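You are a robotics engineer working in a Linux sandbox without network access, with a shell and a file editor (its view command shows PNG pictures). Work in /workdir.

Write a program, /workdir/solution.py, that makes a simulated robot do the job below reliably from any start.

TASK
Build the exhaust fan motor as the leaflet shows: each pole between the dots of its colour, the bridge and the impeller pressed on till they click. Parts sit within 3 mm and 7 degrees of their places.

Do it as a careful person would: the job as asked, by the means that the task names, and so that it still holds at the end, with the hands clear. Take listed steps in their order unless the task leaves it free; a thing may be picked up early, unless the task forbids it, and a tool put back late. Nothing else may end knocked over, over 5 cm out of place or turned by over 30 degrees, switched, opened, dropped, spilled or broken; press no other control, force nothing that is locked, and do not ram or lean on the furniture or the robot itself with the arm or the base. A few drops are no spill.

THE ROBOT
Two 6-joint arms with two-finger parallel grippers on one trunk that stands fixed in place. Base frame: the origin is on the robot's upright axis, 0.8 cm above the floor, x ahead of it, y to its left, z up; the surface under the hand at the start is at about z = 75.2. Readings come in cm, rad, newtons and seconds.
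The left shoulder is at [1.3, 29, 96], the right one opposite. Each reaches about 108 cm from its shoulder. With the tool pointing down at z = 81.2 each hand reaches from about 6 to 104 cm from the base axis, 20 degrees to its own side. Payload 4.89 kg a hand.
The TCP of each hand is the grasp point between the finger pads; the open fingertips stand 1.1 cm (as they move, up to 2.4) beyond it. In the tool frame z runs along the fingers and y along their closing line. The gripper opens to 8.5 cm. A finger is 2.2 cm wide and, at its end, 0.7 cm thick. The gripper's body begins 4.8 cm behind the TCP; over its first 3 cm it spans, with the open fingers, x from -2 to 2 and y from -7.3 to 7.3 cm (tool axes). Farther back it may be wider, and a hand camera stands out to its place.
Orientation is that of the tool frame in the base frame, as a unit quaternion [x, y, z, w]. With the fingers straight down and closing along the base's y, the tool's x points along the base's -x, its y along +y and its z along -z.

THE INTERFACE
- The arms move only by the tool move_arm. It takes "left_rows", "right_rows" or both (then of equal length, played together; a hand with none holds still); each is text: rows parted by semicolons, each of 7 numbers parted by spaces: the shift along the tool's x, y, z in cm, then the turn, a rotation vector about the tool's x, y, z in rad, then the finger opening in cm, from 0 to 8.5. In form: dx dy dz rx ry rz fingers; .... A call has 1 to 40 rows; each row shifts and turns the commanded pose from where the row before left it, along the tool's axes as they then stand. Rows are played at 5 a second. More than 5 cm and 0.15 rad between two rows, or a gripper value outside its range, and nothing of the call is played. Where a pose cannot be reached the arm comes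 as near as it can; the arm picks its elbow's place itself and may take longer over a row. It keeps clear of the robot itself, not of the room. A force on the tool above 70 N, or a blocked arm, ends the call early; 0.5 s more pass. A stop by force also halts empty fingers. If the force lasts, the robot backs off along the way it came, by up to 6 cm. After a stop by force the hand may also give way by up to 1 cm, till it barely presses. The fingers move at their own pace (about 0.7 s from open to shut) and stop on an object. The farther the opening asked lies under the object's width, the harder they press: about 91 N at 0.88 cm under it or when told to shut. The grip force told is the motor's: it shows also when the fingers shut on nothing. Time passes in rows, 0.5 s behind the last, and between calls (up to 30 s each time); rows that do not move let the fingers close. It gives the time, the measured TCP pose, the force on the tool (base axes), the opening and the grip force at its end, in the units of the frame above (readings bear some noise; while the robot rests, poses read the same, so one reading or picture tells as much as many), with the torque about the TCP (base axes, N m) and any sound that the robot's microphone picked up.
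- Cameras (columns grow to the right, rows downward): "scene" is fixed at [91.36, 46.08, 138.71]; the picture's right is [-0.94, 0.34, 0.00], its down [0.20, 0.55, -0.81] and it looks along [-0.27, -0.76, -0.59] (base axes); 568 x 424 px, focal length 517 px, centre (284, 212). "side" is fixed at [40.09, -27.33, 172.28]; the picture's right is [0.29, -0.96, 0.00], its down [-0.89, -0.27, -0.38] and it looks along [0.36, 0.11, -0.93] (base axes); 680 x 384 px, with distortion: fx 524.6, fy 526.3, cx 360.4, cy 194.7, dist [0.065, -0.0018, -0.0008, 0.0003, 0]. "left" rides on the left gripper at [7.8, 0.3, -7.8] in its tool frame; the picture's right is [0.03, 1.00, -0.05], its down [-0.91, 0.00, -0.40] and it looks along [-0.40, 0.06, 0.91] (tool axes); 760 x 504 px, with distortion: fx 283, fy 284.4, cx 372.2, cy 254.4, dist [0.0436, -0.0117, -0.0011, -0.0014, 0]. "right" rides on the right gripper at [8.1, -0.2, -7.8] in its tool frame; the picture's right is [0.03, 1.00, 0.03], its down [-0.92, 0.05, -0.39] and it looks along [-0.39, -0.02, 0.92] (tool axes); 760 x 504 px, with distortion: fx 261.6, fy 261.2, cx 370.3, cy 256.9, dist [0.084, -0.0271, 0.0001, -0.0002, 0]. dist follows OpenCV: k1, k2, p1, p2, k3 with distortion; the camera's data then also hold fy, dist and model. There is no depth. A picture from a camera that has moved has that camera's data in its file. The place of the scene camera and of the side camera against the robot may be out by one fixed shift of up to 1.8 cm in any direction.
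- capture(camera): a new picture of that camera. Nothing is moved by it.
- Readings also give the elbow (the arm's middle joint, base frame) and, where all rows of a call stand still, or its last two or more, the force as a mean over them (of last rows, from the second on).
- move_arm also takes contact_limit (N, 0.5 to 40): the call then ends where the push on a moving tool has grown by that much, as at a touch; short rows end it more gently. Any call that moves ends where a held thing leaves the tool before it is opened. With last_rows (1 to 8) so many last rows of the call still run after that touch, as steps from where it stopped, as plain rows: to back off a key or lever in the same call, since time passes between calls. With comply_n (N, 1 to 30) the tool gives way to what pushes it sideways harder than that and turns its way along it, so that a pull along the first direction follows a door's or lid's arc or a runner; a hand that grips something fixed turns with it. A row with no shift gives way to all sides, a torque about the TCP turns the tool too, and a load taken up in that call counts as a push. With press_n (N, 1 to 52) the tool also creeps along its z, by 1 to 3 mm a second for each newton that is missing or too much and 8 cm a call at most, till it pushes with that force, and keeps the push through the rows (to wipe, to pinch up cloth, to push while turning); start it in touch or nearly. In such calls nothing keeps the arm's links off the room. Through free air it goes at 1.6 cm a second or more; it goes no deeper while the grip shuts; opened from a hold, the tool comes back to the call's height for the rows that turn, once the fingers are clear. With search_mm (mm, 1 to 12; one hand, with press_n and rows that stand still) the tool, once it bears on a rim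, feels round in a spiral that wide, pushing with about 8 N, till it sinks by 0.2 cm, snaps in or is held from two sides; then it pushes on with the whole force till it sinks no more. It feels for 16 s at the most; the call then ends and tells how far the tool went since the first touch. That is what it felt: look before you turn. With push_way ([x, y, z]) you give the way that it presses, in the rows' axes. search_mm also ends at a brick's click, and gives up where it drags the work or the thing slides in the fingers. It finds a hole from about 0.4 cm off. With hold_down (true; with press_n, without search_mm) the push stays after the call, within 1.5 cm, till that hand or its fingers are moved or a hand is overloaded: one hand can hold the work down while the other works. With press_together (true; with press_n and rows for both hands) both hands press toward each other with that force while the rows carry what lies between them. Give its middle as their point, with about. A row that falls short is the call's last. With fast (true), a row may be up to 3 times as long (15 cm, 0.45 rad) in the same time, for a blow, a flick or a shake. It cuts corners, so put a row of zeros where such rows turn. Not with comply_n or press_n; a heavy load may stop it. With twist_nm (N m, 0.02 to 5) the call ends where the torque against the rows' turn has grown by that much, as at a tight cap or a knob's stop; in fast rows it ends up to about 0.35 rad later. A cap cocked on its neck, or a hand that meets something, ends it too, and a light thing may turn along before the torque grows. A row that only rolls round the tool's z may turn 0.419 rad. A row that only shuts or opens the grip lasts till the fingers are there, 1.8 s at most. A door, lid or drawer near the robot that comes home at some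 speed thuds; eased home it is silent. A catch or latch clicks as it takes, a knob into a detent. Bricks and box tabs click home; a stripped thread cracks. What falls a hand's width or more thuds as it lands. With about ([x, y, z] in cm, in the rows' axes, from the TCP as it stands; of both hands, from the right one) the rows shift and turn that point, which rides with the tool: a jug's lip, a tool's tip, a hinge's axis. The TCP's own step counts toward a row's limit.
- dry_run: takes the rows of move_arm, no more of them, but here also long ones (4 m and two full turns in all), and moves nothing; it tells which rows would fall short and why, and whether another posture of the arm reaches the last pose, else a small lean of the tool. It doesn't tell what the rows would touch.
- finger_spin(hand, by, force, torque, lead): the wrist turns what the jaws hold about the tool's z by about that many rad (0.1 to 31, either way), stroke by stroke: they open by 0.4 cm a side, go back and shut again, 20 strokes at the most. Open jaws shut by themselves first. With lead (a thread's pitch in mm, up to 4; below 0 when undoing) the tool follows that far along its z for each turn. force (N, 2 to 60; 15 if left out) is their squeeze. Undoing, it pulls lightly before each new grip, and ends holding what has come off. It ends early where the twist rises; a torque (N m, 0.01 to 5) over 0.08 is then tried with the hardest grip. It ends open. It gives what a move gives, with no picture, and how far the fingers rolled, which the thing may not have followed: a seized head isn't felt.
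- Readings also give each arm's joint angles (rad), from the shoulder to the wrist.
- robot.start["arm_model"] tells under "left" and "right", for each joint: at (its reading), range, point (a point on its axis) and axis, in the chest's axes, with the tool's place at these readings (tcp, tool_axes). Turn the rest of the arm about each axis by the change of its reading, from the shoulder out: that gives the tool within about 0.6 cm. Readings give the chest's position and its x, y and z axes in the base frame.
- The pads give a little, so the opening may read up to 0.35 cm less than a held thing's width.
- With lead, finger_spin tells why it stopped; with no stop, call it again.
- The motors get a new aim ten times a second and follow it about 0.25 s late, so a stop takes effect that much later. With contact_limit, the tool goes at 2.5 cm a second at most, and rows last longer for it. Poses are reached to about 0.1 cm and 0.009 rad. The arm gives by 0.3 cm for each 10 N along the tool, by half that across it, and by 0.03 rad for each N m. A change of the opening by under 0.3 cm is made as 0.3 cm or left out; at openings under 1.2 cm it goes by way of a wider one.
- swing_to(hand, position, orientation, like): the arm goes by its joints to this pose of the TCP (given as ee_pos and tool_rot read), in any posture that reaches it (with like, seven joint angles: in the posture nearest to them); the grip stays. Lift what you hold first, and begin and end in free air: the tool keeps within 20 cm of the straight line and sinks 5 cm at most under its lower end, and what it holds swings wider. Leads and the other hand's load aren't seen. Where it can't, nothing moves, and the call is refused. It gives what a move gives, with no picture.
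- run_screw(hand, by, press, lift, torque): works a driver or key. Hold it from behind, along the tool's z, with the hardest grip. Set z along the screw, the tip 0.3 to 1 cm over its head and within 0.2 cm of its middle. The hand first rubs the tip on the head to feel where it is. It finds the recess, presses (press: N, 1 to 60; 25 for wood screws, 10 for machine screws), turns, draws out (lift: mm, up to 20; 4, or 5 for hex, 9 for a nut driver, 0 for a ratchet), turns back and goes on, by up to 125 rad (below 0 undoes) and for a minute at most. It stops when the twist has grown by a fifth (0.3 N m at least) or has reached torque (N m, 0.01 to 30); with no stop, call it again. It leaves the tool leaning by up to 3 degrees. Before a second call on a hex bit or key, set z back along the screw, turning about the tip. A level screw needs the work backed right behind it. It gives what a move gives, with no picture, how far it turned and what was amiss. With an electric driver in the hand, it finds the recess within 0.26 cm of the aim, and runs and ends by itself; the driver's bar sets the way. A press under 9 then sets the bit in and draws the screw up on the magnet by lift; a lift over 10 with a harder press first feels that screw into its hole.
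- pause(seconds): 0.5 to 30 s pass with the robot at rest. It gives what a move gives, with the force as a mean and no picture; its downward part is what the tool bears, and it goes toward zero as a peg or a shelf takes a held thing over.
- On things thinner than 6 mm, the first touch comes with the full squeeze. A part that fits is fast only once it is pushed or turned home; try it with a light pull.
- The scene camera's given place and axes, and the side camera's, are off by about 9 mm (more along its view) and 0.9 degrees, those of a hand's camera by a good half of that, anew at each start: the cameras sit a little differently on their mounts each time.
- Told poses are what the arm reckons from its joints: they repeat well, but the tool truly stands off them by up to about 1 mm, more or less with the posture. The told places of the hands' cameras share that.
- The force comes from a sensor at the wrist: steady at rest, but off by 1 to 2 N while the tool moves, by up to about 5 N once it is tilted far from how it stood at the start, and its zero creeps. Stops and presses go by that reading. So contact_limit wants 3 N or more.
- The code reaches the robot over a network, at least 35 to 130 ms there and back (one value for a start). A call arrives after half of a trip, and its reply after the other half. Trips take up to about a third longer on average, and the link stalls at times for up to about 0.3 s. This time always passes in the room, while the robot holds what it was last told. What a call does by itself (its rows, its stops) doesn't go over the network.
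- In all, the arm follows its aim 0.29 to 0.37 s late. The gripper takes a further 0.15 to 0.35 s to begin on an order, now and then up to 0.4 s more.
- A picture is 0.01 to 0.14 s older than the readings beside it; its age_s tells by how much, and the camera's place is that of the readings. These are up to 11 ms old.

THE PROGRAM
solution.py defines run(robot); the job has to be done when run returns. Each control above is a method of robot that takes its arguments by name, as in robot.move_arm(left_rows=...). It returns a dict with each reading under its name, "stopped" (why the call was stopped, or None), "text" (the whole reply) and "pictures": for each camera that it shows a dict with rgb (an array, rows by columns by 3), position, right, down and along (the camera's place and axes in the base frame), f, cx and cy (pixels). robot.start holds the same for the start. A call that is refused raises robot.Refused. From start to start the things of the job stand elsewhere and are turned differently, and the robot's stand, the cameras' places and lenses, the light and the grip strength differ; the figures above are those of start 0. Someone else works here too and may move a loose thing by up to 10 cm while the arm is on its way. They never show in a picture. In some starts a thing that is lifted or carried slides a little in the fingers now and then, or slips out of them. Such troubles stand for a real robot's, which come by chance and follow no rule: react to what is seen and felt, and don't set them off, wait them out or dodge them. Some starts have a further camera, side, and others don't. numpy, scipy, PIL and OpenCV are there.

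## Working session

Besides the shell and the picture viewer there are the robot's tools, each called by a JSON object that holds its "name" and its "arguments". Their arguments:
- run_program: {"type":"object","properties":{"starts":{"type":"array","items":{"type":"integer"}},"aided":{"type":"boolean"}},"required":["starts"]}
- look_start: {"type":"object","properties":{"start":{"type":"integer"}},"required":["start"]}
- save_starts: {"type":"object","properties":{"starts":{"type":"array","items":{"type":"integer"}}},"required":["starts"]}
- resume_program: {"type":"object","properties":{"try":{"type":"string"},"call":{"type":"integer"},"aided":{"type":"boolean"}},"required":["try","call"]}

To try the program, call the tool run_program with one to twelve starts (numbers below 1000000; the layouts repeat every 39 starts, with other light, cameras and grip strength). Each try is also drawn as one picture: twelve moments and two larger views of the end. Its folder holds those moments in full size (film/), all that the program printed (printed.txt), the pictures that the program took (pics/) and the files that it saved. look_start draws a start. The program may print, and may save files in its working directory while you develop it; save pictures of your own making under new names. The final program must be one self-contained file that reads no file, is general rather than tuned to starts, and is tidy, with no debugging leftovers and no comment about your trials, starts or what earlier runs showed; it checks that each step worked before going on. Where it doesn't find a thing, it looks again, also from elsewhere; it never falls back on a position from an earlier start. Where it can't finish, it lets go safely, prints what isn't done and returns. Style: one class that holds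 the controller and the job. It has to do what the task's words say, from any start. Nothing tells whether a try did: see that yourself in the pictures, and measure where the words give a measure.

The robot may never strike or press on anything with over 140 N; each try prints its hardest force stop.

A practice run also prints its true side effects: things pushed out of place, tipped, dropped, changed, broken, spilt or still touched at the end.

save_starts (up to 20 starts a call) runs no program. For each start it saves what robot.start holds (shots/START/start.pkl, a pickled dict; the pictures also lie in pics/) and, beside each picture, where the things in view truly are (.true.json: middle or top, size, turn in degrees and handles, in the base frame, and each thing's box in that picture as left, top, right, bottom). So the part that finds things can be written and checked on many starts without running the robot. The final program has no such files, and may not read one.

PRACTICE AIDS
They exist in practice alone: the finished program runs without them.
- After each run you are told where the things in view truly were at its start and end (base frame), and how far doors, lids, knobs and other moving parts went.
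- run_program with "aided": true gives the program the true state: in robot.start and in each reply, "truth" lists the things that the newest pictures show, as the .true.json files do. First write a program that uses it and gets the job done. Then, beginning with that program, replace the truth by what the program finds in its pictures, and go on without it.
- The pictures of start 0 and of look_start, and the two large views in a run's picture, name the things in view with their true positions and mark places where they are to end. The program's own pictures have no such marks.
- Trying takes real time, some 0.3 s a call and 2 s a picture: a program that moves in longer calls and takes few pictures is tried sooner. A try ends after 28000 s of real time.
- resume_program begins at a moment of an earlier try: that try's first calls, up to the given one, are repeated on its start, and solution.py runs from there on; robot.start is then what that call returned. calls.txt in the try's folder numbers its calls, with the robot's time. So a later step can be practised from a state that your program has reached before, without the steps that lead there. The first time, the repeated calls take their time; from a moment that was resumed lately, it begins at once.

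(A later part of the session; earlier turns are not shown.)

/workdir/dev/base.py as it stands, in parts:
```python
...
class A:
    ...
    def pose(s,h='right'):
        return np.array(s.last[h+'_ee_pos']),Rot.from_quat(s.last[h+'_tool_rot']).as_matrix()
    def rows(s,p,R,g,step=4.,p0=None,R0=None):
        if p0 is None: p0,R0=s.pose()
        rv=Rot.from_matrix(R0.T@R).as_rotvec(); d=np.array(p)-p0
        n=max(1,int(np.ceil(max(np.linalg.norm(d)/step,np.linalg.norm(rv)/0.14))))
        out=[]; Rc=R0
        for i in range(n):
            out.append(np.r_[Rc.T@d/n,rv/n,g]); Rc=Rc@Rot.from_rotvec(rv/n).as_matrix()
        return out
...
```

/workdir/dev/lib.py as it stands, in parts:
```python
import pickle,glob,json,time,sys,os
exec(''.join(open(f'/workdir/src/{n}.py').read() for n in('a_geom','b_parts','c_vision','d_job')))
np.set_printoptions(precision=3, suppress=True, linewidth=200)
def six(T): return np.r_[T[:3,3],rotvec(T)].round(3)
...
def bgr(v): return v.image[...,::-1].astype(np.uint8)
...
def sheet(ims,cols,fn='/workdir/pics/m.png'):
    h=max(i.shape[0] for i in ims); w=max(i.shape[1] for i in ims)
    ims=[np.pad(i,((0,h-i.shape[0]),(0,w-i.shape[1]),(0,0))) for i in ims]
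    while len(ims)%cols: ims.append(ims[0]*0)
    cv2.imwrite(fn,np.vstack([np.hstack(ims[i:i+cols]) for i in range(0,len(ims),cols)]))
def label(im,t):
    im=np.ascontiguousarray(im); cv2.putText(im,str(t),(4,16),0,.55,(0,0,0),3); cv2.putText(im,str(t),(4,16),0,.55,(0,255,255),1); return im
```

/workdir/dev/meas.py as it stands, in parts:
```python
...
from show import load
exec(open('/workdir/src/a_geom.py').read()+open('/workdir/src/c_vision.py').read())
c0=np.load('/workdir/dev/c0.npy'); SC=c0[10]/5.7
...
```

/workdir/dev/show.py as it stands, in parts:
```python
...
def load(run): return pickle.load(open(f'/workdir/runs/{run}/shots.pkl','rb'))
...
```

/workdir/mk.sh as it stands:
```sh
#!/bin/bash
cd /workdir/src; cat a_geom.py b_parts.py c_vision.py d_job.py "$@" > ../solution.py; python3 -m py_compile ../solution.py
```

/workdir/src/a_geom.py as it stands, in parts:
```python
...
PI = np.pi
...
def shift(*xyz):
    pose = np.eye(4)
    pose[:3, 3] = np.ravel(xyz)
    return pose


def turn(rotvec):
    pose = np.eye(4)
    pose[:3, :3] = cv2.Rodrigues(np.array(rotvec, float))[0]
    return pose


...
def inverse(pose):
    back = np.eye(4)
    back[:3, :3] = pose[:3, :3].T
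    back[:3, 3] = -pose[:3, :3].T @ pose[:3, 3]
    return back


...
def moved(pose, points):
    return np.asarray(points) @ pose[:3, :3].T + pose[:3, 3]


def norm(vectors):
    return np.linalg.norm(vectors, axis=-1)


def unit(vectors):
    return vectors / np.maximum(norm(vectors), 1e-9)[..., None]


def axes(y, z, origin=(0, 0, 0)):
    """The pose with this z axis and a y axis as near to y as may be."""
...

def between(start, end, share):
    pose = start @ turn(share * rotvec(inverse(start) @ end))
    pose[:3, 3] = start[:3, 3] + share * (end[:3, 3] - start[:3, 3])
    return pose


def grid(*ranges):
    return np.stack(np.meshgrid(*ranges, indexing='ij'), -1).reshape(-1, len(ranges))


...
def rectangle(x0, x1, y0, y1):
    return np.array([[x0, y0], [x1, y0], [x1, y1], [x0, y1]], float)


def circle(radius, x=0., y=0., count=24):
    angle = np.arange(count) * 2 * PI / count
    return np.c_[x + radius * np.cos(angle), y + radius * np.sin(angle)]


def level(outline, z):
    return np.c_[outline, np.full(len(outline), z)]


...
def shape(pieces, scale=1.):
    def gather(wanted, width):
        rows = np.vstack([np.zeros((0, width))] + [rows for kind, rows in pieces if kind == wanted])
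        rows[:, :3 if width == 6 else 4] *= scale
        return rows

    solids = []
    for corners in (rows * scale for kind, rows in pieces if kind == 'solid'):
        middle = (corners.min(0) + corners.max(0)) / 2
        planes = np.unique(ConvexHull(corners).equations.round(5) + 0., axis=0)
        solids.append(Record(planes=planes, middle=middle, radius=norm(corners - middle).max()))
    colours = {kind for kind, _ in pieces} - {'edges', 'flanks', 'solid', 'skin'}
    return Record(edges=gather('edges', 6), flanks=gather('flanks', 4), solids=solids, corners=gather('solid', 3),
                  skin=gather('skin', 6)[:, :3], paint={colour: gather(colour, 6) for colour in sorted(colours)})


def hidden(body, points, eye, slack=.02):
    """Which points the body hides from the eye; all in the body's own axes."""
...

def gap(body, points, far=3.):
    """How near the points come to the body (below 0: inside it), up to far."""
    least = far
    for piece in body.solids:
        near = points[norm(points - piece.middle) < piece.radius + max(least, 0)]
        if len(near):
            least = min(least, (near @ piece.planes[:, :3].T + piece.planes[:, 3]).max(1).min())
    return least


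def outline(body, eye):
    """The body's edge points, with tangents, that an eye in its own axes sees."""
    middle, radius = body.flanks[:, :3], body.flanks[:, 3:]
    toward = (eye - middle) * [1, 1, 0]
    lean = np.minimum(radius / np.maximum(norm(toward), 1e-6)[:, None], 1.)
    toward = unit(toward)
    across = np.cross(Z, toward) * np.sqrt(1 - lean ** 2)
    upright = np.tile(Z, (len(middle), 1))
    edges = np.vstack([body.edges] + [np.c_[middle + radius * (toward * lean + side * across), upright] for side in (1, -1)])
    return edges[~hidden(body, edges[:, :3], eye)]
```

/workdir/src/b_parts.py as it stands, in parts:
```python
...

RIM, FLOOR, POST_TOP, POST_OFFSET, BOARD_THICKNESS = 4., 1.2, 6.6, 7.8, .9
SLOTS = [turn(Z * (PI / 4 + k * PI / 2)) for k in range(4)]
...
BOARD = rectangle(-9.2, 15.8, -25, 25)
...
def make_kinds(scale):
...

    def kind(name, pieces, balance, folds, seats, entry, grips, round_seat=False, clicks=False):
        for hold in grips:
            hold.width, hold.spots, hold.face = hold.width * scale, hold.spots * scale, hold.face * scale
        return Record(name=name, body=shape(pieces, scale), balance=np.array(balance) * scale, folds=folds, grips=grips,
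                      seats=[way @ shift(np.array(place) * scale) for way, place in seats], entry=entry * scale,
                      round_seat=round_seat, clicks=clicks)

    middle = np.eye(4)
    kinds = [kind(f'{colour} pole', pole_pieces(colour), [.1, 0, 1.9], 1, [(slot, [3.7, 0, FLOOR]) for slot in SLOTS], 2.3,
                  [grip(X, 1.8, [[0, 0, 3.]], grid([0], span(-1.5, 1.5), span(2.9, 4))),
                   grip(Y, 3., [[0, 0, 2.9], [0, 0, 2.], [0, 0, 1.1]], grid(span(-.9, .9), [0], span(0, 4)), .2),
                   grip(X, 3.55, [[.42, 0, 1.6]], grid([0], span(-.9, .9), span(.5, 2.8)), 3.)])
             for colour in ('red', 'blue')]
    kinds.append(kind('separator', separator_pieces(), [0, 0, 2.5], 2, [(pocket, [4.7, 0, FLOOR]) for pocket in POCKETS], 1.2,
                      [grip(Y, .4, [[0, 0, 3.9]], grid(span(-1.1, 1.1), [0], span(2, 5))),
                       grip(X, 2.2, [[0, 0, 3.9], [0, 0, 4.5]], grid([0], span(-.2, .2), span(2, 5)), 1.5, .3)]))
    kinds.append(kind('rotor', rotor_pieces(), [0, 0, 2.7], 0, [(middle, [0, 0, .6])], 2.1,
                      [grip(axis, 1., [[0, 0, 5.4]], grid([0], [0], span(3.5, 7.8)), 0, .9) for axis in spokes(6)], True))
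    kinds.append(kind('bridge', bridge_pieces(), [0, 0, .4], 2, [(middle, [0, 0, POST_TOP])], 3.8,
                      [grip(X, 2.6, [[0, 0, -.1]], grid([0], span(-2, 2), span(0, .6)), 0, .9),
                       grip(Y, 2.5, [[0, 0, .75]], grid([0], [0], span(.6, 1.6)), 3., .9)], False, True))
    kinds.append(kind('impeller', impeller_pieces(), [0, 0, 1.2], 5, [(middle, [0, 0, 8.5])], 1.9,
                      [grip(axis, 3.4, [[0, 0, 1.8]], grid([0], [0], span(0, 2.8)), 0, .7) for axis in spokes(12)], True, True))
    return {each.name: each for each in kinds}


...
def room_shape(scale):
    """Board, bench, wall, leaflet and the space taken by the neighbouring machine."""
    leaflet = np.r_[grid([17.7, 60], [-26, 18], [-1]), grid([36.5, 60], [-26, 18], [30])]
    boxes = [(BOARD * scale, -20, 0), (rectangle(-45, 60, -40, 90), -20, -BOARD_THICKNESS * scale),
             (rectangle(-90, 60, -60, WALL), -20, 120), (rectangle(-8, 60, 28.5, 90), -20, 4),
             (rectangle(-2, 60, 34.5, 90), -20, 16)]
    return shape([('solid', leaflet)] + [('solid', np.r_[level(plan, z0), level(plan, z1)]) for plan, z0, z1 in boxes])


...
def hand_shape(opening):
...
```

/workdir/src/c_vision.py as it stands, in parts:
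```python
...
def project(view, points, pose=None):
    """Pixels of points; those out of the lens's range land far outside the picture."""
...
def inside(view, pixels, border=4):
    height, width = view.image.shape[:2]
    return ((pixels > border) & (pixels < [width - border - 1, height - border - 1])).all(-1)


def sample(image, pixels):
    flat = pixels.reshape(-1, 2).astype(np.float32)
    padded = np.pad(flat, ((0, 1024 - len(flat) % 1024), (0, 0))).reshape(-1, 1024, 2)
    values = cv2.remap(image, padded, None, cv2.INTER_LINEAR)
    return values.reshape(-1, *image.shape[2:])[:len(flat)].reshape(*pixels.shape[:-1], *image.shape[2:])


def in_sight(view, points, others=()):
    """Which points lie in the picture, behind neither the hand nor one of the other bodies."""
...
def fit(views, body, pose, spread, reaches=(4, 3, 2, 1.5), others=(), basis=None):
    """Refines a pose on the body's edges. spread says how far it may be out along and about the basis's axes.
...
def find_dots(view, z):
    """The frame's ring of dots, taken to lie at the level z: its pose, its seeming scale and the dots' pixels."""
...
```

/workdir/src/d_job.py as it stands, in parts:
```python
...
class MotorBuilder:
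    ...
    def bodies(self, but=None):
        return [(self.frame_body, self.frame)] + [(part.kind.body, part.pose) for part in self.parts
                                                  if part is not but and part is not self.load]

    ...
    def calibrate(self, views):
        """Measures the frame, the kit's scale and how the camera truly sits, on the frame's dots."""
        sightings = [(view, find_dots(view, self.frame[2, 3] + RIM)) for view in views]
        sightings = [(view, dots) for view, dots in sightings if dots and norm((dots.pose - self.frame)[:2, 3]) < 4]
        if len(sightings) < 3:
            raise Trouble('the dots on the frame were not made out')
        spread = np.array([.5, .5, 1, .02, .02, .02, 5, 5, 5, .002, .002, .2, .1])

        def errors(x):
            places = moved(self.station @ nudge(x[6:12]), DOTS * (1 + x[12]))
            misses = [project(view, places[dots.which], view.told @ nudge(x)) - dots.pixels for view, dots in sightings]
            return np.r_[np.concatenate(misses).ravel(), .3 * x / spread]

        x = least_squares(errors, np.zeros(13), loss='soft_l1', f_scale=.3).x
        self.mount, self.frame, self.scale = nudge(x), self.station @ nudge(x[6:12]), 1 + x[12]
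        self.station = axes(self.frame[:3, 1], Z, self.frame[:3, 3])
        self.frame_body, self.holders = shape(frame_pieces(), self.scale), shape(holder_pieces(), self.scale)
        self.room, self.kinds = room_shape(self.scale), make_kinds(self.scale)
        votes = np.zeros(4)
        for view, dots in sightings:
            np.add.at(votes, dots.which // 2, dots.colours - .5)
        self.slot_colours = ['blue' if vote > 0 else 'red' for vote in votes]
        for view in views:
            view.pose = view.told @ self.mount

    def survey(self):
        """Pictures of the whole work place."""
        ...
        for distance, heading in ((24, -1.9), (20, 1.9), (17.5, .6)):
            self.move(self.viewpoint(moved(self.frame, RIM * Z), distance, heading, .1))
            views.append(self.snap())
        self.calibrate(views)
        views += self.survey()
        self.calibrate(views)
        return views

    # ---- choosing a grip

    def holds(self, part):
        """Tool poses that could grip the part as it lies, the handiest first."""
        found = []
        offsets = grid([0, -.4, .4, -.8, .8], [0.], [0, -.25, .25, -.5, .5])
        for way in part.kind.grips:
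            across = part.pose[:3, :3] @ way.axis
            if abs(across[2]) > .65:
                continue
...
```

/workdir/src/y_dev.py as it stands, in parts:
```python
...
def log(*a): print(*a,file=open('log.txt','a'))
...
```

```bash
cd /workdir/dev; cat >> lib.py <<'EOF'
def lv(run,n,start='*'):
    d=pickle.load(open(glob.glob(f'/workdir/runs/{run:03d}_start{start}/v{n:04d}.pkl')[0],'rb')); v=Record(**d); v.image=v.image.astype(np.float32); v.maps={}; return v
def nums(run,start='*'): return sorted(int(f[-8:-4]) for f in glob.glob(f'/workdir/runs/{run:03d}_start{start}/v*.pkl'))
NAMES={'red wound pole':'red pole','blue wound pole':'blue pole','fibre separator':'separator','cage rotor':'rotor','bearing bridge':'bridge','green impeller':'impeller'}
def world(run,start,upto=21):
    st=pickle.load(open(f'/workdir/shots/{start%39}/start.pkl','rb'))
    s=MotorBuilder(Record(start=st)); V=[lv(run,n,start) for n in nums(run,start) if n<=upto]
    s.brackets=[inverse(v.tool)@v.told for v in V]
    s.station=s.frame=find_dots(V[1],80.7).pose; s.calibrate(V); s.calibrate(V)
    return s,V
def trueparts(s,truth):
    out=[]
    for t in truth:
        if t['name'] in NAMES:
            k=s.kinds[NAMES[t['name']]]; T=shift(*t['centre'][:2],s.station[2,3])@turn(Z*np.radians(t['yaw']))
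            if 'pole' in k.name: T=T@shift(-.43,0,0)
            if k.name=='rotor': T[2,3]=t['centre'][2]-4.87*s.scale
            if k.name=='bridge': T=T@shift(0,0,.8*s.scale)@turn(Z*PI/2)
            if k.name=='impeller': T=T@shift(-.2,0,0)
            out.append(Record(kind=k,pose=T,seat=None,t=t))
    return out
EOF
cat > vs.py <<'EOF'
from lib import *
run,start,z=int(sys.argv[1]),sys.argv[2],float(sys.argv[3]); ns=[int(a) for a in sys.argv[4:]] or nums(run,start)
sheet([label(cv2.resize(bgr(lv(run,n,start))[::-1,::-1],None,fx=z,fy=z,interpolation=cv2.INTER_AREA),n) for n in ns],min(len(ns),int(2.01/z)))
EOF
python3 vs.py 7 31 .66 3 5 7 11 13 15 17 19 21
```

```text
(no output)
```

View /workdir/pics/m.png

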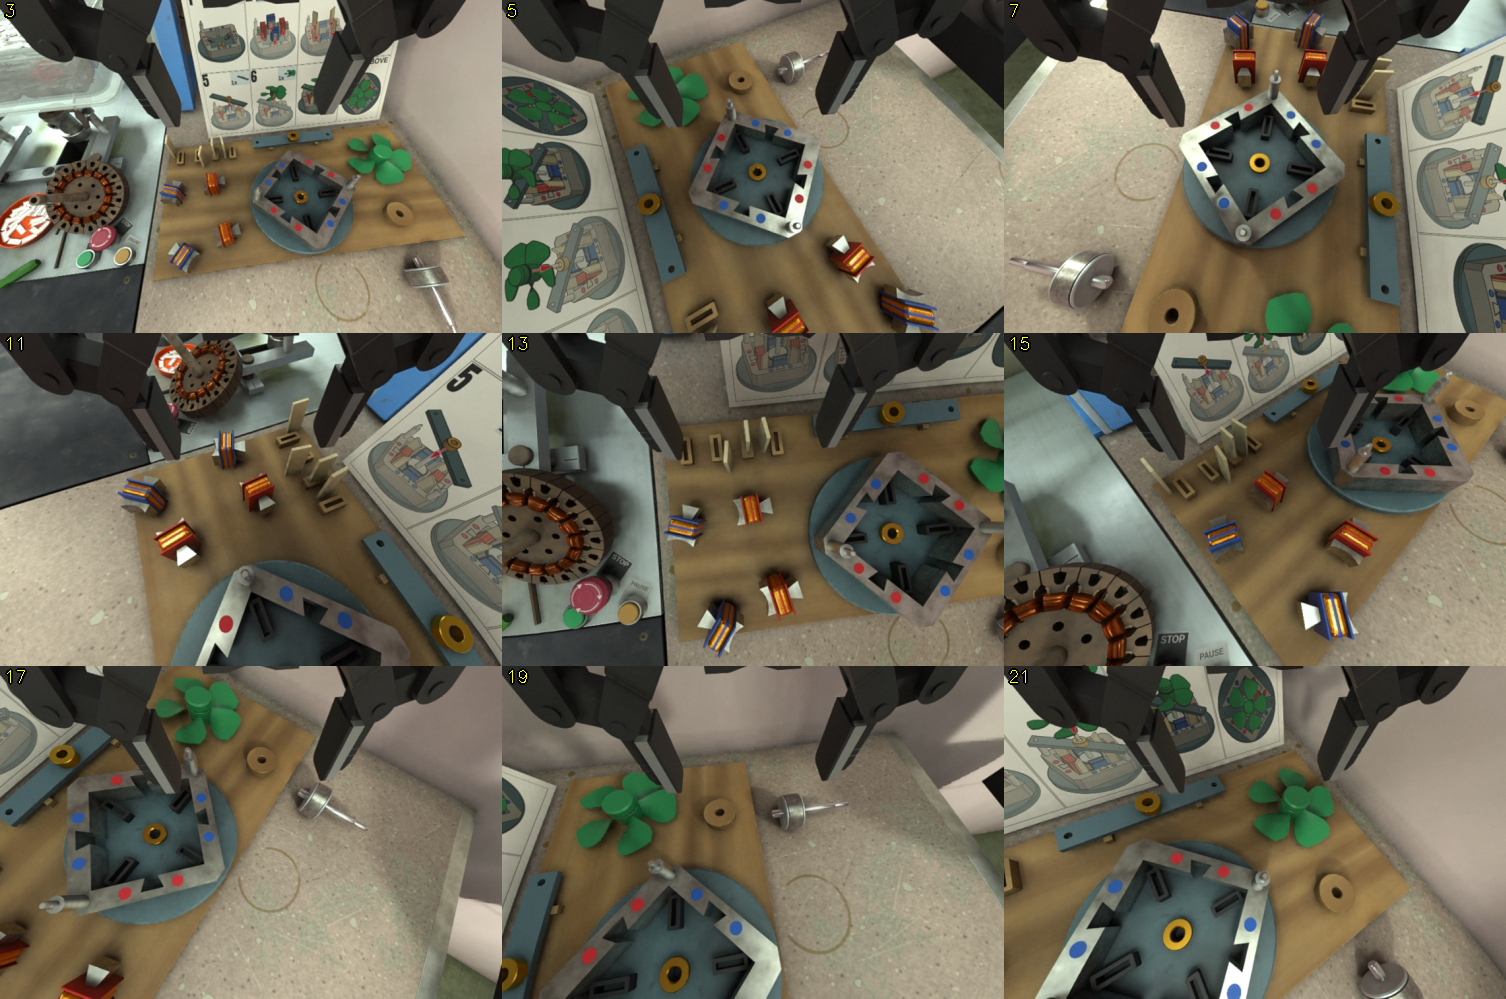

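```bash
cd /workdir/dev; cat > t5.py <<'EOF'
from lib import *
from collections import defaultdict
C=defaultdict(list)
def chroma(v):
    l=np.log(cv2.GaussianBlur(v.image,(0,0),.8)+6); return np.dstack([l[...,0]-l[...,1],l[...,1]-l[...,2],l.mean(2)])
for st in [2, 3, 31, 24, 35, 12, 18, 29, 10, 23]:
    s,V=world(7,st); P=trueparts(s,pickle.load(open(f'../runs/007_start{st}/cal.pkl','rb'))['truth']); s.parts=P
    board=moved(s.station,level(grid(np.arange(-8,15,1.),np.arange(-23,23,1.)),0)); bench=moved(s.station,level(grid(np.arange(-25,-11,1.),np.arange(-23,23,1.)),-.9))
    W=[];D=defaultdict(list)
    for v in V[1:]:
        c=chroma(v); ok=in_sight(v,board,s.bodies()); w=sample(c,project(v,board[ok])); W.append(np.median(w,0)); D['wood'].append(w-W[-1])
        ok=in_sight(v,bench,s.bodies()); D['bench'].append(sample(c,project(v,bench[ok]))-W[-1])
        for p in P:
            if p.t['tilt']: continue
            for col,sk in p.kind.body.paint.items():
                eye=moved(inverse(p.pose),v.pose[:3,3]); q=sk[(unit(eye-sk[:,:3])*sk[:,3:]).sum(1)>.3,:3]; q=moved(p.pose,q[~hidden(p.kind.body,q,eye)]); q=q[in_sight(v,q,s.bodies(p))]
                D[col].append(sample(c,project(v,q))-W[-1])
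    print(st,np.mean(W,0),np.std(W,0))
    for k in D: C[k].append(np.vstack(D[k]))
im=np.zeros((700,900,3),np.uint8); cols=dict(wood=(40,90,130),bench=(200,150,255),red=(0,0,255),blue=(255,60,0),copper=(0,140,255),steel=(128,128,128),cream=(200,255,255),slate=(200,200,0),brass=(0,220,220),green=(0,200,0))
for k in cols:
    A=np.vstack(C[k]); print(k,np.percentile(A,[10,50,90],axis=0).T.round(2).tolist(),'medians sd',np.std([np.median(a,0) for a in C[k]],0))
    for q in A[np.random.permutation(len(A))[:3000]]: cv2.circle(im,(int(500+q[0]*300),int(300-q[1]*250)),0,cols[k])
cv2.imwrite('../pics/m.png',im)
EOF
python3 t5.py | sed 's/\([0-9]\.[0-9][0-9]\)[0-9]\{5,\}/\1/g'
```

```text
2 [0.232 0.33  4.637] [0.006 0.009 0.05 ]
3 [0.16  0.227 4.575] [0.006 0.009 0.051]
31 [0.193 0.416 4.447] [0.006 0.017 0.074]
24 [0.193 0.3   4.329] [0.005 0.012 0.089]
35 [0.199 0.327 4.662] [0.006 0.008 0.05 ]
12 [0.268 0.401 4.378] [0.006 0.011 0.045]
18 [0.126 0.434 4.291] [0.004 0.012 0.036]
29 [0.213 0.312 4.33 ] [0.005 0.012 0.057]
10 [0.253 0.316 4.305] [0.006 0.012 0.039]
23 [0.275 0.375 4.258] [0.006 0.012 0.072]
wood [[-0.03, 0.0, 0.04], [-0.04, 0.0, 0.05], [-0.38, 0.0, 0.23]] medians sd [0. 0. 0.]
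bench [[-0.13, -0.08, -0.04], [-0.4, -0.33, -0.26], [0.23, 0.51, 0.68]] medians sd [0.026 0.049 0.133]
red [[0.25, 0.68, 1.02], [-0.28, -0.04, 0.35], [-1.3, -0.71, -0.02]] medians sd [0.068 0.098 0.127]
blue [[-0.5, -0.28, 0.12], [-0.97, -0.72, -0.27], [-1.12, -0.63, 0.08]] medians sd [0.04  0.071 0.1  ]
copper [[-0.04, 0.31, 0.64], [-0.41, 0.32, 0.95], [-0.93, -0.18, 0.45]] medians sd [0.026 0.132 0.05 ]
steel [[-0.24, -0.09, 0.06], [-0.38, -0.25, 0.07], [-0.66, -0.12, 0.71]] medians sd [0.043 0.094 0.112]
cream [[-0.15, -0.08, -0.02], [-0.13, -0.03, 0.05], [-0.48, -0.05, 0.37]] medians sd [0.018 0.035 0.057]
slate [[-0.44, -0.39, -0.26], [-0.46, -0.38, -0.29], [-0.48, -0.01, 0.16]] medians sd [0.031 0.055 0.044]
brass [[-0.15, 0.06, 0.17], [0.01, 0.6, 0.94], [-0.98, -0.44, -0.16]] medians sd [0.032 0.104 0.06 ]
green [[-1.22, -1.01, -0.67], [-0.08, 0.09, 0.2], [-0.6, -0.27, -0.08]] medians sd [0.085 0.093 0.035]
```

View /workdir/pics/m.png

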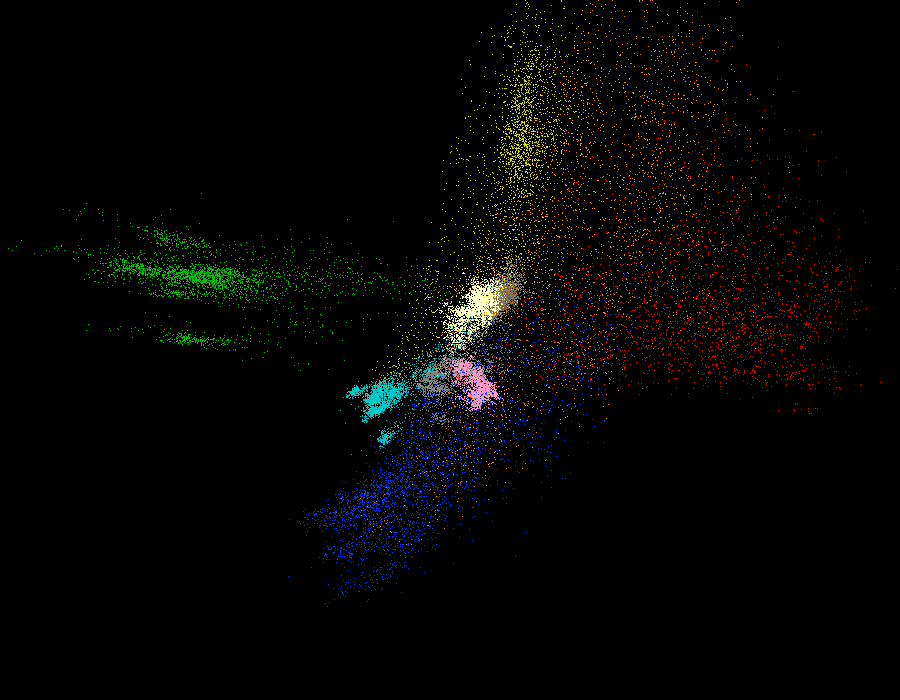

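```bash
cd /workdir; python3 - <<'EOF'
s=open('src/a_geom.py').read()
s=s.replace("solids.append(Record(planes=planes, middle=middle, radius=norm(corners - middle).max()))","solids.append(Record(planes=planes, corners=corners, middle=middle, radius=norm(corners - middle).max()))")
a=s.index("def gap(body"); b=s.index("def outline(body")
s=s[:a]+'''def gaps(body, points, far=3.):
    """How far each point is from the body (below 0: inside it), up to far."""
    result = np.full(len(points), far)
    for piece in body.solids:
        near = np.flatnonzero(norm(points - piece.middle) < piece.radius + far)
        if len(near):
            result[near] = np.minimum(result[near], (points[near] @ piece.planes[:, :3].T + piece.planes[:, 3]).max(1))
    return result


def gap(body, points, far=3.):
    return gaps(body, points, far).min(initial=far)


'''+s[b:]
a=s.index("def between("); b=s.index("def grid(")
s=s[:a]+'''def stack(rotations, places):
    """Many poses at once, from their rotation matrices and their origins."""
    poses = np.tile(np.eye(4), (len(places), 1, 1))
    poses[:, :3, :3], poses[:, :3, 3] = rotations, places
    return poses


'''+s[b:]
open('src/a_geom.py','w').write(s)
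EOF
cat > src/c2_search.py <<'EOF'


# ------------------------------------------------------ searching for a part

# A paint's ranges of log(red / green) and log(green / blue), taken against the board's wood, and how soft their ends are.
PAINTS = {'red': (.3, 9, -9, .35, .25), 'blue': (-9, .2, -9, -.5, .15), 'copper': (.12, 9, .12, 9, .15),
          'green': (-9, -.5, -.28, .6, .2), 'slate': (-.58, -.24, -.68, -.2, .1), 'brass': (-.15, .3, .25, 9, .15),
          'cream': (-.26, -.045, -.2, .12, .04), 'steel': (-.34, -.02, -.56, -.1, .06)}
SEEN_FROM = Rotation.from_euler('yz', np.c_[np.arccos(np.linspace(-.995, .995, 200)), 2.39996 * np.arange(200)]).apply(Z)
EDGE_COUNT, PAINT_COUNT = 56, 24


def tint(view):
    logs = np.log(cv2.GaussianBlur(view.image, (0, 0), .8) + 6)
    return logs[..., :2] - logs[..., 1:]


def prepare(view, wood, others):
    """Maps of a picture: its paints, its edges' directions (sharp and blurred) and the depth of what is known in it."""
    if not view.maps:
        a, b = (tint(view) - np.float32(wood)).transpose(2, 0, 1)
        view.maps['paint'] = np.array([np.clip(np.minimum(np.minimum(a - a0, a1 - a), np.minimum(b - b0, b1 - b)) / soft + .5, 0, 1)
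                                       for a0, a1, b0, b1, soft in PAINTS.values()], np.float16)
        layers = np.dstack([np.log(cv2.GaussianBlur(view.image.mean(2), (0, 0), .8) + 15), 1.5 * a, .7 * b])
        slope = cv2.Sobel(layers, -1, 1, 0, scale=1 / 8) + 1j * cv2.Sobel(layers, -1, 0, 1, scale=1 / 8)
        doubled = (slope ** 2).sum(2) / ((np.abs(slope) ** 2).sum(2) + .04 ** 2)
        for blur in (1., 3.):
            both = cv2.GaussianBlur(np.dstack([doubled.real, doubled.imag]), (0, 0), blur)
            view.maps[blur] = (both / np.sqrt(norm(both) + .1)[..., None]).astype(np.float16)
    depth = np.full(view.image.shape[:2], 999, np.float32)
    placed = list(others) + [(body, view.told @ pose) for body, pose in view.screens]
    solids = [moved(pose, piece.corners) for body, pose in placed for piece in body.solids]
    for corners in sorted(solids, key=lambda corners: -(corners @ view.pose[:3, 2]).max()):
        pixels = project(view, corners)
        if inside(view, pixels).any():
            far = ((corners - view.pose[:3, 3]) @ view.pose[:3, 2]).max()
            cv2.fillConvexPoly(depth, cv2.convexHull(pixels.astype(np.int32)), float(far))
    depth[[0, -1]] = depth[:, [0, -1]] = 0
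    view.maps['depth'] = depth


def aspects(body, middle):
    """For each side that the body may be seen from, some of its edge points, their tangents and some painted points."""
    def some(rows, count):
        return rows[((np.arange(count) + .5) * len(rows) / count).astype(int)]

    points, tangents, paints = [], [], []
    for eye in middle + 22 * SEEN_FROM:
        edges = outline(body, eye)
        edges = some(edges[np.abs(edges[:, 3:] @ unit(eye - middle)) < .93], EDGE_COUNT)
        patches = []
        for colour, skin in body.paint.items():
            shown = skin[((unit(eye - skin[:, :3]) * skin[:, 3:]).sum(1) > .2) & ~hidden(body, skin[:, :3], eye), :3]
            if len(shown):
                patches.append(level(some(shown, PAINT_COUNT), list(PAINTS).index(colour)))
        patches = some(np.vstack(patches), PAINT_COUNT)
        points.append(np.r_[edges[:, :3], patches[:, :3]] - middle)
        tangents.append(edges[:, 3:])
        paints.append(patches[:, 3])
    return Record(points=np.float32(points), tangents=np.float32(tangents), paints=np.intp(paints))


def rate(views, kind, poses, blur):
    """How well the pictures show the part's edges and its paints at each of many poses of its balance point."""
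    sums, counts = np.zeros((2, 2, len(poses)))
    for view in views:
        height, width = view.image.shape[:2]
        shown = np.flatnonzero(inside(view, project(view, poses[:, :3, 3])))
        for batch in np.array_split(shown, len(shown) // 600 + 1):
            local = np.float32(inverse(view.pose) @ poses[batch])
            back, middle = local[:, :3, :3].transpose(0, 2, 1), local[:, None, :3, 3]
            side = ((middle @ local[:, :3, :3])[:, 0] @ SEEN_FROM.T).argmin(1)
            x, y, z = (kind.aspects.points[side] @ back + middle).transpose(2, 0, 1)
            x, y = x / np.maximum(z, 1), y / np.maximum(z, 1)
            r = np.minimum(x * x + y * y, 3)
            gain = 1 + r * (float(view.lens[0]) + r * float(view.lens[1]))
            column = np.clip(x * gain * float(view.focal[0]) + float(view.centre[0] + .5), 0, width - 1).astype(int)
            row = np.clip(y * gain * float(view.focal[1]) + float(view.centre[1] + .5), 0, height - 1).astype(int)
            pixel = row * width + column
            weight = (z < view.maps['depth'].take(pixel)) * np.minimum(22 / norm(middle), 1) ** 2
            tx, ty, tz = (kind.aspects.tangents[side] @ back).transpose(2, 0, 1)
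            tx, ty = tx - x[:, :EDGE_COUNT] * tz, ty - y[:, :EDGE_COUNT] * tz
            doubled = view.maps[blur].reshape(-1, 2).take(pixel[:, :EDGE_COUNT], 0)
            edges = (doubled[..., 0] * (ty * ty - tx * tx) - doubled[..., 1] * (2 * tx * ty)) / (tx * tx + ty * ty + 1e-6)
            paints = view.maps['paint'].take(kind.aspects.paints[side] * (height * width) + pixel[:, EDGE_COUNT:])
            for k, (values, weights) in enumerate(((edges, weight[:, :EDGE_COUNT]), (paints, weight[:, EDGE_COUNT:]))):
                sums[k, batch] += (values * weights).mean(1)
                counts[k, batch] += weights.mean(1)
    return sums / (counts + .5)


def leaders(poses, merits, count, apart):
    """The numbers of the best poses that differ from each other."""
    order = np.argsort(-merits)[:40 * count]
    marks = (poses[order, :3] * [1.2, 1.2, 1.2, 1]).reshape(-1, 12)
    chosen = []
    while len(order) and len(chosen) < count:
        chosen.append(order[0])
        other = norm(marks - marks[0]) > apart
        order, marks = order[other], marks[other]
    return chosen


def climb(views, kind, poses, loose, count=60):
    """Betters the likeliest of many poses of the balance point; only loose ones may tilt and rise."""
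    def merit(tried, blur):
        return np.dot([1, .45], rate(views, kind, tried, blur))

    random = np.random.default_rng(0)
    poses = poses[leaders(poses, merit(poses, 3.), count, 1.1)]
    freedom = np.array([1, 1, loose, loose, loose, 1.]) * np.repeat([1, 1.3 / kind.radius], 3)
    for size, blur in [(.3, 3.)] * (1 + 3 * loose) + [(.16, 3.), (.12, 1.), (.07, 1.)] * (1 + loose):
        steps = random.normal(size=(len(poses), 24, 6)) * size * freedom
        steps[:, 0] = 0
        steps, tried = steps.reshape(-1, 6), np.repeat(poses, 24, 0)
        tried = stack(Rotation.from_rotvec(steps[:, 3:]).as_matrix() @ tried[:, :3, :3], tried[:, :3, 3] + steps[:, :3])
        merits = merit(tried, blur).reshape(-1, 24)
        poses = tried[24 * np.arange(len(poses)) + merits.argmax(1)]
    return poses[leaders(poses, merits.max(1), count, 1.1)]
EOF
python3 - <<'EOF'
s=open('/workdir/src/b_parts.py').read()
s=s.replace('''    def kind(name, pieces, balance, folds, seats, entry, grips, round_seat=False, clicks=False):
''','''    def kind(name, pieces, balance, ups, folds, seats, entry, grips, round_seat=False, clicks=False):
''').replace('''        return Record(name=name, body=shape(pieces, scale), balance=np.array(balance) * scale, folds=folds, grips=grips,
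''','''        body, balance = shape(pieces, scale), np.array(balance) * scale
        return Record(name=name, body=body, balance=balance, ups=ups, folds=folds, grips=grips,
                      radius=norm(body.corners - balance).max(), aspects=aspects(body, balance),
''').replace("[.1, 0, 1.9], 1,","[.1, 0, 1.9], [Z, Y, -Y, X, -X, -Z], 1,").replace("[0, 0, 2.5], 2,","[0, 0, 2.5], [Z, Y, X], 2,").replace("[0, 0, 2.7], 0,","[0, 0, 2.7], [Z, X], 0,").replace("[0, 0, .4], 2,","[0, 0, .4], [Z, X], 2,").replace("[0, 0, 1.2], 5,","[0, 0, 1.2], [Z, -Z], 5,")
s=s.replace("(rectangle(-2, 60, 34.5, 90), -20, 16)]","(rectangle(-2, 60, 34.5, 90), -20, 16), (rectangle(14, 60, 32, 90), -20, 26)]")
open('/workdir/src/b_parts.py','w').write(s)
s=open('/workdir/src/d_job.py').read()
s=s.replace('''        for view in views:
            view.pose = view.told @ self.mount

''','''        board = moved(self.station, grid(np.arange(-7., 10), np.r_[-22:-11, 12:23], [0]))
        for view in views:
            view.pose = view.told @ self.mount
        self.wood = np.median(np.vstack([sample(tint(view), project(view, board[in_sight(view, board)])) for view in views]), 0)

''')
s=s.replace('''    # ---- choosing a grip
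''','''    # ---- finding parts

    def ground(self, points):
        """The height of the board or the bench under each point."""
        plan = moved(inverse(self.station), points)[..., :2] / self.scale
        return self.station[2, 3] - BOARD_THICKNESS * self.scale * ((plan < BOARD[0]) | (plan > BOARD[2])).any(-1)

    def likely_places(self, views, kind, places, others):
        """Those of the places that are free and show the kind's main paint in most pictures."""
        for body, pose in others:
            places = places[gaps(body, moved(inverse(pose), places), .3) > .1]
        shown, seen = np.zeros((2, len(places)))
        for view in views:
            paint = cv2.blur(np.float32(view.maps['paint'][list(PAINTS).index(kind.paint)]), (3, 3))
            paint = cv2.dilate(paint, np.ones((25, 25), np.uint8))
            pixels = project(view, places)
            clear = (places - view.pose[:3, 3]) @ view.pose[:3, 2] < sample(view.maps['depth'], pixels)
            shown, seen = shown + clear * sample(paint, pixels), seen + clear
        share = shown / (seen + .5)
        return places[share > max(.6 * share.max(initial=0), .2)]

    def resting_poses(self, views, kind, area, up, others):
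        """Poses of the balance point all over the area, with this side of the part up."""
        lying = inverse(axes(Y if up[1] == 0 else X, up))
        corners = moved(lying, kind.body.corners - kind.balance)
        folds = kind.folds if up[2] else 1
        count = int(2 * PI * norm(corners[:, :2]).max() / .7 / folds) + 1 if folds else 1
        turns = np.array([(turn(Z * 2 * PI * k / count / max(folds, 1)) @ lying)[:3, :3] for k in range(count)])
        places = np.c_[area[:, :2], self.ground(area) - corners[:, 2].min()]
        if kind.name == 'bridge':
            places = np.r_[places, places + RAIL * self.scale * Z]
        places = self.likely_places(views, kind, places, others)
        return stack(np.tile(turns, (len(places), 1, 1)), np.repeat(places, count, 0))

    def judge(self, views, kind, pose, spread, others, reaches=(3, 2, 1.5)):
        """Refines a pose; gives it with a merit that is above SURE where the pictures bear it out."""
        pose, share = fit(views, kind.body, pose, spread, reaches, others)
        edges, paints = rate(views, kind, np.array([pose @ shift(kind.balance)]), 1.)[:, 0]
        return Record(pose=pose, merit=share * (.5 + paints), share=share, edges=edges, paints=paints)

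    # ---- choosing a grip
''')
open('/workdir/src/d_job.py','w').write(s)
s=open('/workdir/src/b_parts.py').read()
s=s.replace("radius=norm(body.corners - balance).max(),","paint=next(each for each in PAINTS if each in body.paint), radius=norm(body.corners - balance).max(),").replace("BOARD_THICKNESS = 4., 1.2, 6.6, 7.8, .9","BOARD_THICKNESS, RAIL = 4., 1.2, 6.6, 7.8, .9, .8")
open('/workdir/src/b_parts.py','w').write(s)
EOF
sed -i 's/c_vision.py d_job/c_vision.py c2_search.py d_job/' mk.sh; sed -i "s/'c_vision','d_job'/'c_vision','c2_search','d_job'/" dev/lib.py
cd dev; cat > t6.py <<'EOF'
from lib import *
for st in map(int,sys.argv[1:]):
    s,V=world(7,st); P=trueparts(s,pickle.load(open(f'../runs/007_start{st}/cal.pkl','rb'))['truth'])
    area=moved(s.station,grid(np.arange(-26,18,.6),np.arange(-27,28,.6),[0]))
    for name,n in(('impeller',1),('bridge',1),('red pole',2),('blue pole',2),('separator',4),('rotor',1)):
        k=s.kinds[name]; t=time.time(); others=s.bodies()
        for v in V: prepare(v,s.wood,others)
        poses=s.resting_poses(V,k,area,Z,others); t1=time.time(); C=climb(V,k,poses,0); t2=time.time(); o=f'{st} {name[:6]} {len(poses)} '
        R=[]
        for c in C[:3*n+1]:
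            r=s.judge(V,k,c@shift(-k.balance),[.2,.2,.05,.003,.003,.1],others)
            d=min(P,key=lambda p:norm((p.pose-r.pose)[:3,3])+9*(p.kind is not k)); e=six(inverse(d.pose)@r.pose); a=(e[5]*k.folds+PI)%(2*PI)-PI
            ok=norm(e[:3])<.3 and abs(a)<.3
            o+=f"|{'OK' if ok else 'near' if norm(e[:3])<1 else 'x'} {r.share*100:.0f} {r.edges*100:.0f} {r.paints*100:.0f}"
            if ok: s.parts.append(Record(kind=k,pose=r.pose,seat=None))
        print(o,f' t {t1-t:.0f} {t2-t1:.0f} {time.time()-t2:.0f}')
EOF
OMP_NUM_THREADS=1 python3 t6.py 2 31 12
```

```text
Traceback (most recent call last):
  File "/workdir/dev/t6.py", line 7, in <module>
    for v in V: prepare(v,s.wood,others)
                ~~~~~~~^^^^^^^^^^^^^^^^^
  File "<string>", line 558, in prepare
AttributeError: 'types.SimpleNamespace' object has no attribute 'corners'
```

```bash
cd /workdir/dev; cat >> lib.py <<'EOF'
_lv=lv
def lv(run,n,start='*'):
    v=_lv(run,n,start)
    if not hasattr(v.screens[0][0].solids[0],'corners'):
        g=2*(abs(v.screens[0][0].solids[0].middle[1])-.375); v.screens=[(Record(solids=hand_shape(g).solids[4:]),v.screens[0][1])]
    return v
EOF
export OMP_NUM_THREADS=1; python3 t6.py 2 31 > /tmp/a & python3 t6.py 12 18; wait; cat /tmp/a
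```

```text
12 impell 4389 |OK 88 64 80|near 37 27 67|x 20 18 67|x 21 15 52  t 1 0 0
12 bridge 75543 |OK 86 75 79|OK 86 72 76|x 32 40 67|x 26 40 60  t 0 2 0
12 red po 3087 |OK 74 56 65|OK 77 58 47|near 58 43 59|near 57 43 50|x 37 27 22|x 20 18 22|x 38 20 25  t 0 0 0
12 blue p 3024 |OK 78 64 53|OK 74 60 50|near 59 47 54|near 60 50 33|x 33 35 18|x 38 29 23|x 36 18 28  t 0 0 0
12 separa 3510 |OK 82 57 68|OK 73 44 71|OK 77 42 62|OK 79 48 53|near 51 38 47|near 50 33 58|near 52 35 47|near 46 26 55|x 47 26 47|near 31 26 58|near 38 26 35|x 41 21 52|x 31 20 47  t 0 0 1
12 rotor 5233 |OK 76 52 74|x 31 15 88|x 26 14 86|x 26 14 83  t 0 0 0
18 impell 4818 |OK 90 59 80|near 42 28 72|near 19 17 68|x 19 15 56  t 1 0 0
18 bridge 62880 |OK 90 68 78|OK 90 70 80|x 34 45 76|x 38 45 63  t 0 1 0
18 red po 3381 |OK 80 55 68|OK 79 56 59|near 61 43 56|near 65 37 61|x 42 33 23|near 38 21 44|near 31 16 41  t 0 0 0
18 blue p 15015 |OK 77 62 56|OK 82 62 46|near 62 46 48|near 65 47 40|x 24 20 36|x 22 20 34|x 26 21 32  t 0 0 0
18 separa 3010 |OK 93 58 77|OK 85 56 75|OK 90 52 69|OK 86 56 76|OK 90 52 69|OK 91 49 60|near 52 34 59|near 51 36 47|near 51 35 37|near 50 29 39|near 48 23 49|x 42 27 36|x 41 23 38  t 0 0 1
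18 rotor 5511 |OK 78 49 80|x 27 17 86|x 30 12 89|x 22 10 91  t 0 0 0
2 impell 4928 |OK 91 64 83|near 37 30 69|x 16 17 68|x 21 18 59  t 1 0 0
2 bridge 98920 |OK 93 72 79|OK 46 56 75|x 24 30 64|x 25 29 64  t 0 2 0
2 red po 3297 |OK 77 60 61|OK 75 60 59|near 56 46 53|near 59 44 52|x 29 22 44|near 31 22 30|x 28 30 11  t 0 0 0
2 blue p 3423 |OK 81 63 53|OK 83 60 36|near 62 46 57|near 66 44 49|x 39 30 17|x 40 30 15|x 29 17 39  t 0 0 0
2 separa 5916 |OK 90 62 86|OK 90 63 87|OK 90 59 83|OK 84 52 84|OK 87 51 76|OK 90 60 83|OK 84 54 84|near 53 29 53|x 44 31 45|x 61 39 32|near 53 28 51|x 42 30 40|near 44 28 40  t 0 0 1
2 rotor 5173 |OK 76 54 86|x 30 11 89|x 23 10 82|x 27 7 89  t 0 0 0
31 impell 5592 |OK 88 63 81|near 38 29 72|x 19 17 67|x 18 16 57  t 1 0 0
31 bridge 74292 |OK 89 71 76|OK 89 69 77|x 30 37 66|x 22 36 69  t 0 2 0
31 red po 4026 |OK 77 61 59|OK 73 57 64|near 58 46 60|x 75 60 29|near 60 48 55|x 73 57 31|x 38 45 38  t 0 0 0
31 blue p 3784 |OK 76 60 49|OK 73 57 51|near 57 47 49|near 34 38 37|x 29 24 40|near 32 28 24|x 29 23 31  t 0 0 0
31 separa 6096 |OK 88 56 74|OK 84 54 60|OK 84 54 60|OK 69 43 64|OK 86 47 53|near 48 35 59|OK 63 43 64|OK 85 46 54|near 52 40 54|x 34 24 55|x 41 18 56|near 45 24 42|x 44 22 41  t 0 0 1
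31 rotor 5050 |x 18 11 91|x 19 10 91|x 17 9 91|x 25 10 87  t 0 0 0
```

```bash
cd /workdir; sed -n '150,200p' runs/005_start4/printed.txt | sed 's/np.float64//g; s/, .push_way.: \[[^]]*\]//' | cut -c1-330; cat > dev/t7.py <<'EOF'
from lib import *
for st in map(int,sys.argv[1:]):
    s,V=world(7,st)
    area=moved(s.station,grid(np.arange(-26,18,.6),np.arange(-27,28,.6),[0])); others=s.bodies()
    for v in V: prepare(v,s.wood,others)
    for name in('red pole','separator','rotor','impeller'):
        k=s.kinds[name]; o=f'{st} {name}'; t=time.time()
        for up in k.ups:
            poses=s.resting_poses(V,k,area,up,others); C=climb(V,k,poses,0)
            r=max([s.judge(V,k,c@shift(-k.balance),[.2,.2,.2,.1,.1,.1],others) for c in C[:3]],key=lambda r:r.merit); o+=f"| {r.share*100:.0f} {r.edges*100:.0f} {r.paints*100:.0f}"
        print(o,f'{time.time()-t:.0f}s', (inverse(s.station)@r.pose)[:3,2:].T.ravel() if name=='rotor' else '')
EOF
cd dev; OMP_NUM_THREADS=1 python3 t7.py 3 23 31
```

```text
inhand [ 0.001  0.004 -0.194  0.002 -0.002  0.   ] 0.73687
inhand [-0.014  0.012 -0.006 -0.004  0.002 -0.001] 0.5142538
frame [-0.033  0.013 -0.016  0.     0.     0.   ] 0.9402557
hover [-0.045  0.036  4.088 -0.002  0.006  0.002]
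  #177 {'contact_limit': 5.0} at [69.94, -35.28, 85.95] F [0.1, -0.9, -0.9] M [-0.07, -0.09, 0.0] g 2.64 38.7 ["stopped in row 29 (right hand): CONTACT"]
down [-0.052  0.068  0.368 -0.007  0.002  0.002]
  #178 {'press_n': 15} at [69.96, -35.27, 85.77] F [-0.5, -1.3, 14.1] M [-0.32, 0.0, 0.01] g 2.64 38.5 []
pressed [-0.025  0.063  0.187 -0.013 -0.001  0.002]
  #179 {'press_n': 30} at [69.96, -35.3, 85.71] F [-4.3, -1.9, 27.7] M [-0.2, 0.13, 0.01] g 2.64 38.5 ['heard: snap']
pressed [-0.025  0.036  0.127 -0.011 -0.002  0.002]
  #180 {'press_n': 50} at [70.0, -35.3, 85.12] F [-8.6, -1.9, 42.9] M [-0.01, 0.12, 0.04] g 2.64 38.8 []
pressed [ 0.022  0.044 -0.463 -0.006 -0.005  0.002]
seated [-0.001  0.016 -0.08  -0.003 -0.003  0.003] 0.8195165
===== impeller 183
fit [ 0.039 -0.048 -0.029 -0.    -0.     0.005] 0.71097076
plan 0.3034088611602783
grip 2.3437227890473484 [1. 0. 0.] 4.59008139734637 [ 0.    -0.548  3.703  0.219 -0.219  1.56 ] 0
refit [ 0.034 -0.148 -0.014  0.     0.     0.004] 0.41938302
  #190 {'contact_limit': 5.0} at [78.51, -52.05, 80.28] F [-0.4, 0.6, 0.8] M [-0.06, -0.04, 0.02] g 4.61 0.4 ["stopped in row 3 (right hand): CONTACT"]
closed 3.48 40.9 3.3900813973463695 [-1.0, 0.2, 3.6]
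gripped [ 0.179  0.058  0.003 -0.005 -0.007  0.018] 0.5121295
hold [ 0.001 -0.563  3.692  0.215 -0.223  1.537]
carried 3.48 41.0 [-0.4, 0.0, -0.7]
inhand [ 0.088  0.19  -0.161 -0.005 -0.015 -0.022] 0.73583853
inhand [ 0.011 -0.001 -0.001 -0.002 -0.002 -0.003] 0.5670337
frame [ 0.066 -0.032  0.007  0.     0.     0.   ] 0.8816061
hover [ 0.032 -0.011  2.293 -0.001  0.003 -0.006]
  #198 {'contact_limit': 5.0} at [69.41, -35.41, 90.72] F [-0.7, 0.2, -0.6] M [0.01, -0.03, 0.02] g 3.48 41.1 ["stopped in row 6 (right hand): CONTACT"]
down [-0.023 -0.063  1.752 -0.003  0.003 -0.006]
  #199 {'press_n': 10, 'search_mm': 3} at [69.27, -35.42, 89.1] F [-1.3, 0.6, 0.2] M [-0.02, -0.1, 0.0] g 3.48 40.7 ['the right tool went since the first touch: [-0.14, -0.03, -0.14]', 'heard: snap', 'stopped in row 2 (right hand): it sank and bears again, or is held from two sides; the commanded pose is now the measured one']
searched [-0.061 -0.127  0.145  0.018  0.011 -0.005]
  #200 {'press_n': 15} at [69.26, -35.43, 89.09] F [-3.8, 0.3, 15.5] M [0.07, -0.05, 0.02] g 3.48 40.4 []
pressed [-0.05  -0.108  0.14   0.026  0.011 -0.005]
  #201 {'press_n': 30} at [69.3, -35.43, 89.08] F [-6.6, 0.6, 29.3] M [0.05, -0.1, 0.01] g 3.48 41.1 []
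pressed [-0.036 -0.04   0.135  0.034  0.008 -0.003]
  #202 {'press_n': 50} at [69.3, -35.42, 89.05] F [-10.5, 0.3, 49.9] M [0.14, -0.28, 0.03] g 3.48 40.8 []
pressed [-0.05   0.014  0.115  0.048  0.009 -0.003]
seated [ 0.018  0.026  0.111  0.     0.003 -0.024] 0.836729
3 red pole| 69 53 57| 33 31 31| 32 31 43| 30 34 26| 27 27 26| 59 46 60 2s 
3 separator| 84 54 84| 31 34 16| 41 28 55 2s 
3 rotor| 21 14 84| 61 40 86 6s [ -0.983  -0.182  -0.024 -11.837 -15.508   1.261]
3 impeller| 79 62 81| 59 55 83 1s 
23 red pole| 82 55 66| 48 36 51| 44 31 50| 39 27 23| 35 26 35| 71 43 66 2s 
23 separator| 86 59 81| 33 17 52| 41 25 57 2s 
23 rotor| 29 11 87| 63 48 82 6s [ -0.905   0.425  -0.017 -11.224 -13.848   1.38 ]
23 impeller| 90 63 82| 72 55 83 1s 
31 red pole| 77 61 58| 43 29 43| 43 29 42| 26 15 41| 30 27 19| 63 56 70 2s 
31 separator| 88 56 74| 30 26 29| 58 30 46 2s 
31 rotor| 20 9 91| 57 42 86 6s [ -1.      0.001   0.002 -11.545 -14.559   1.369]
31 impeller| 88 63 81| 72 56 83 1s 
```

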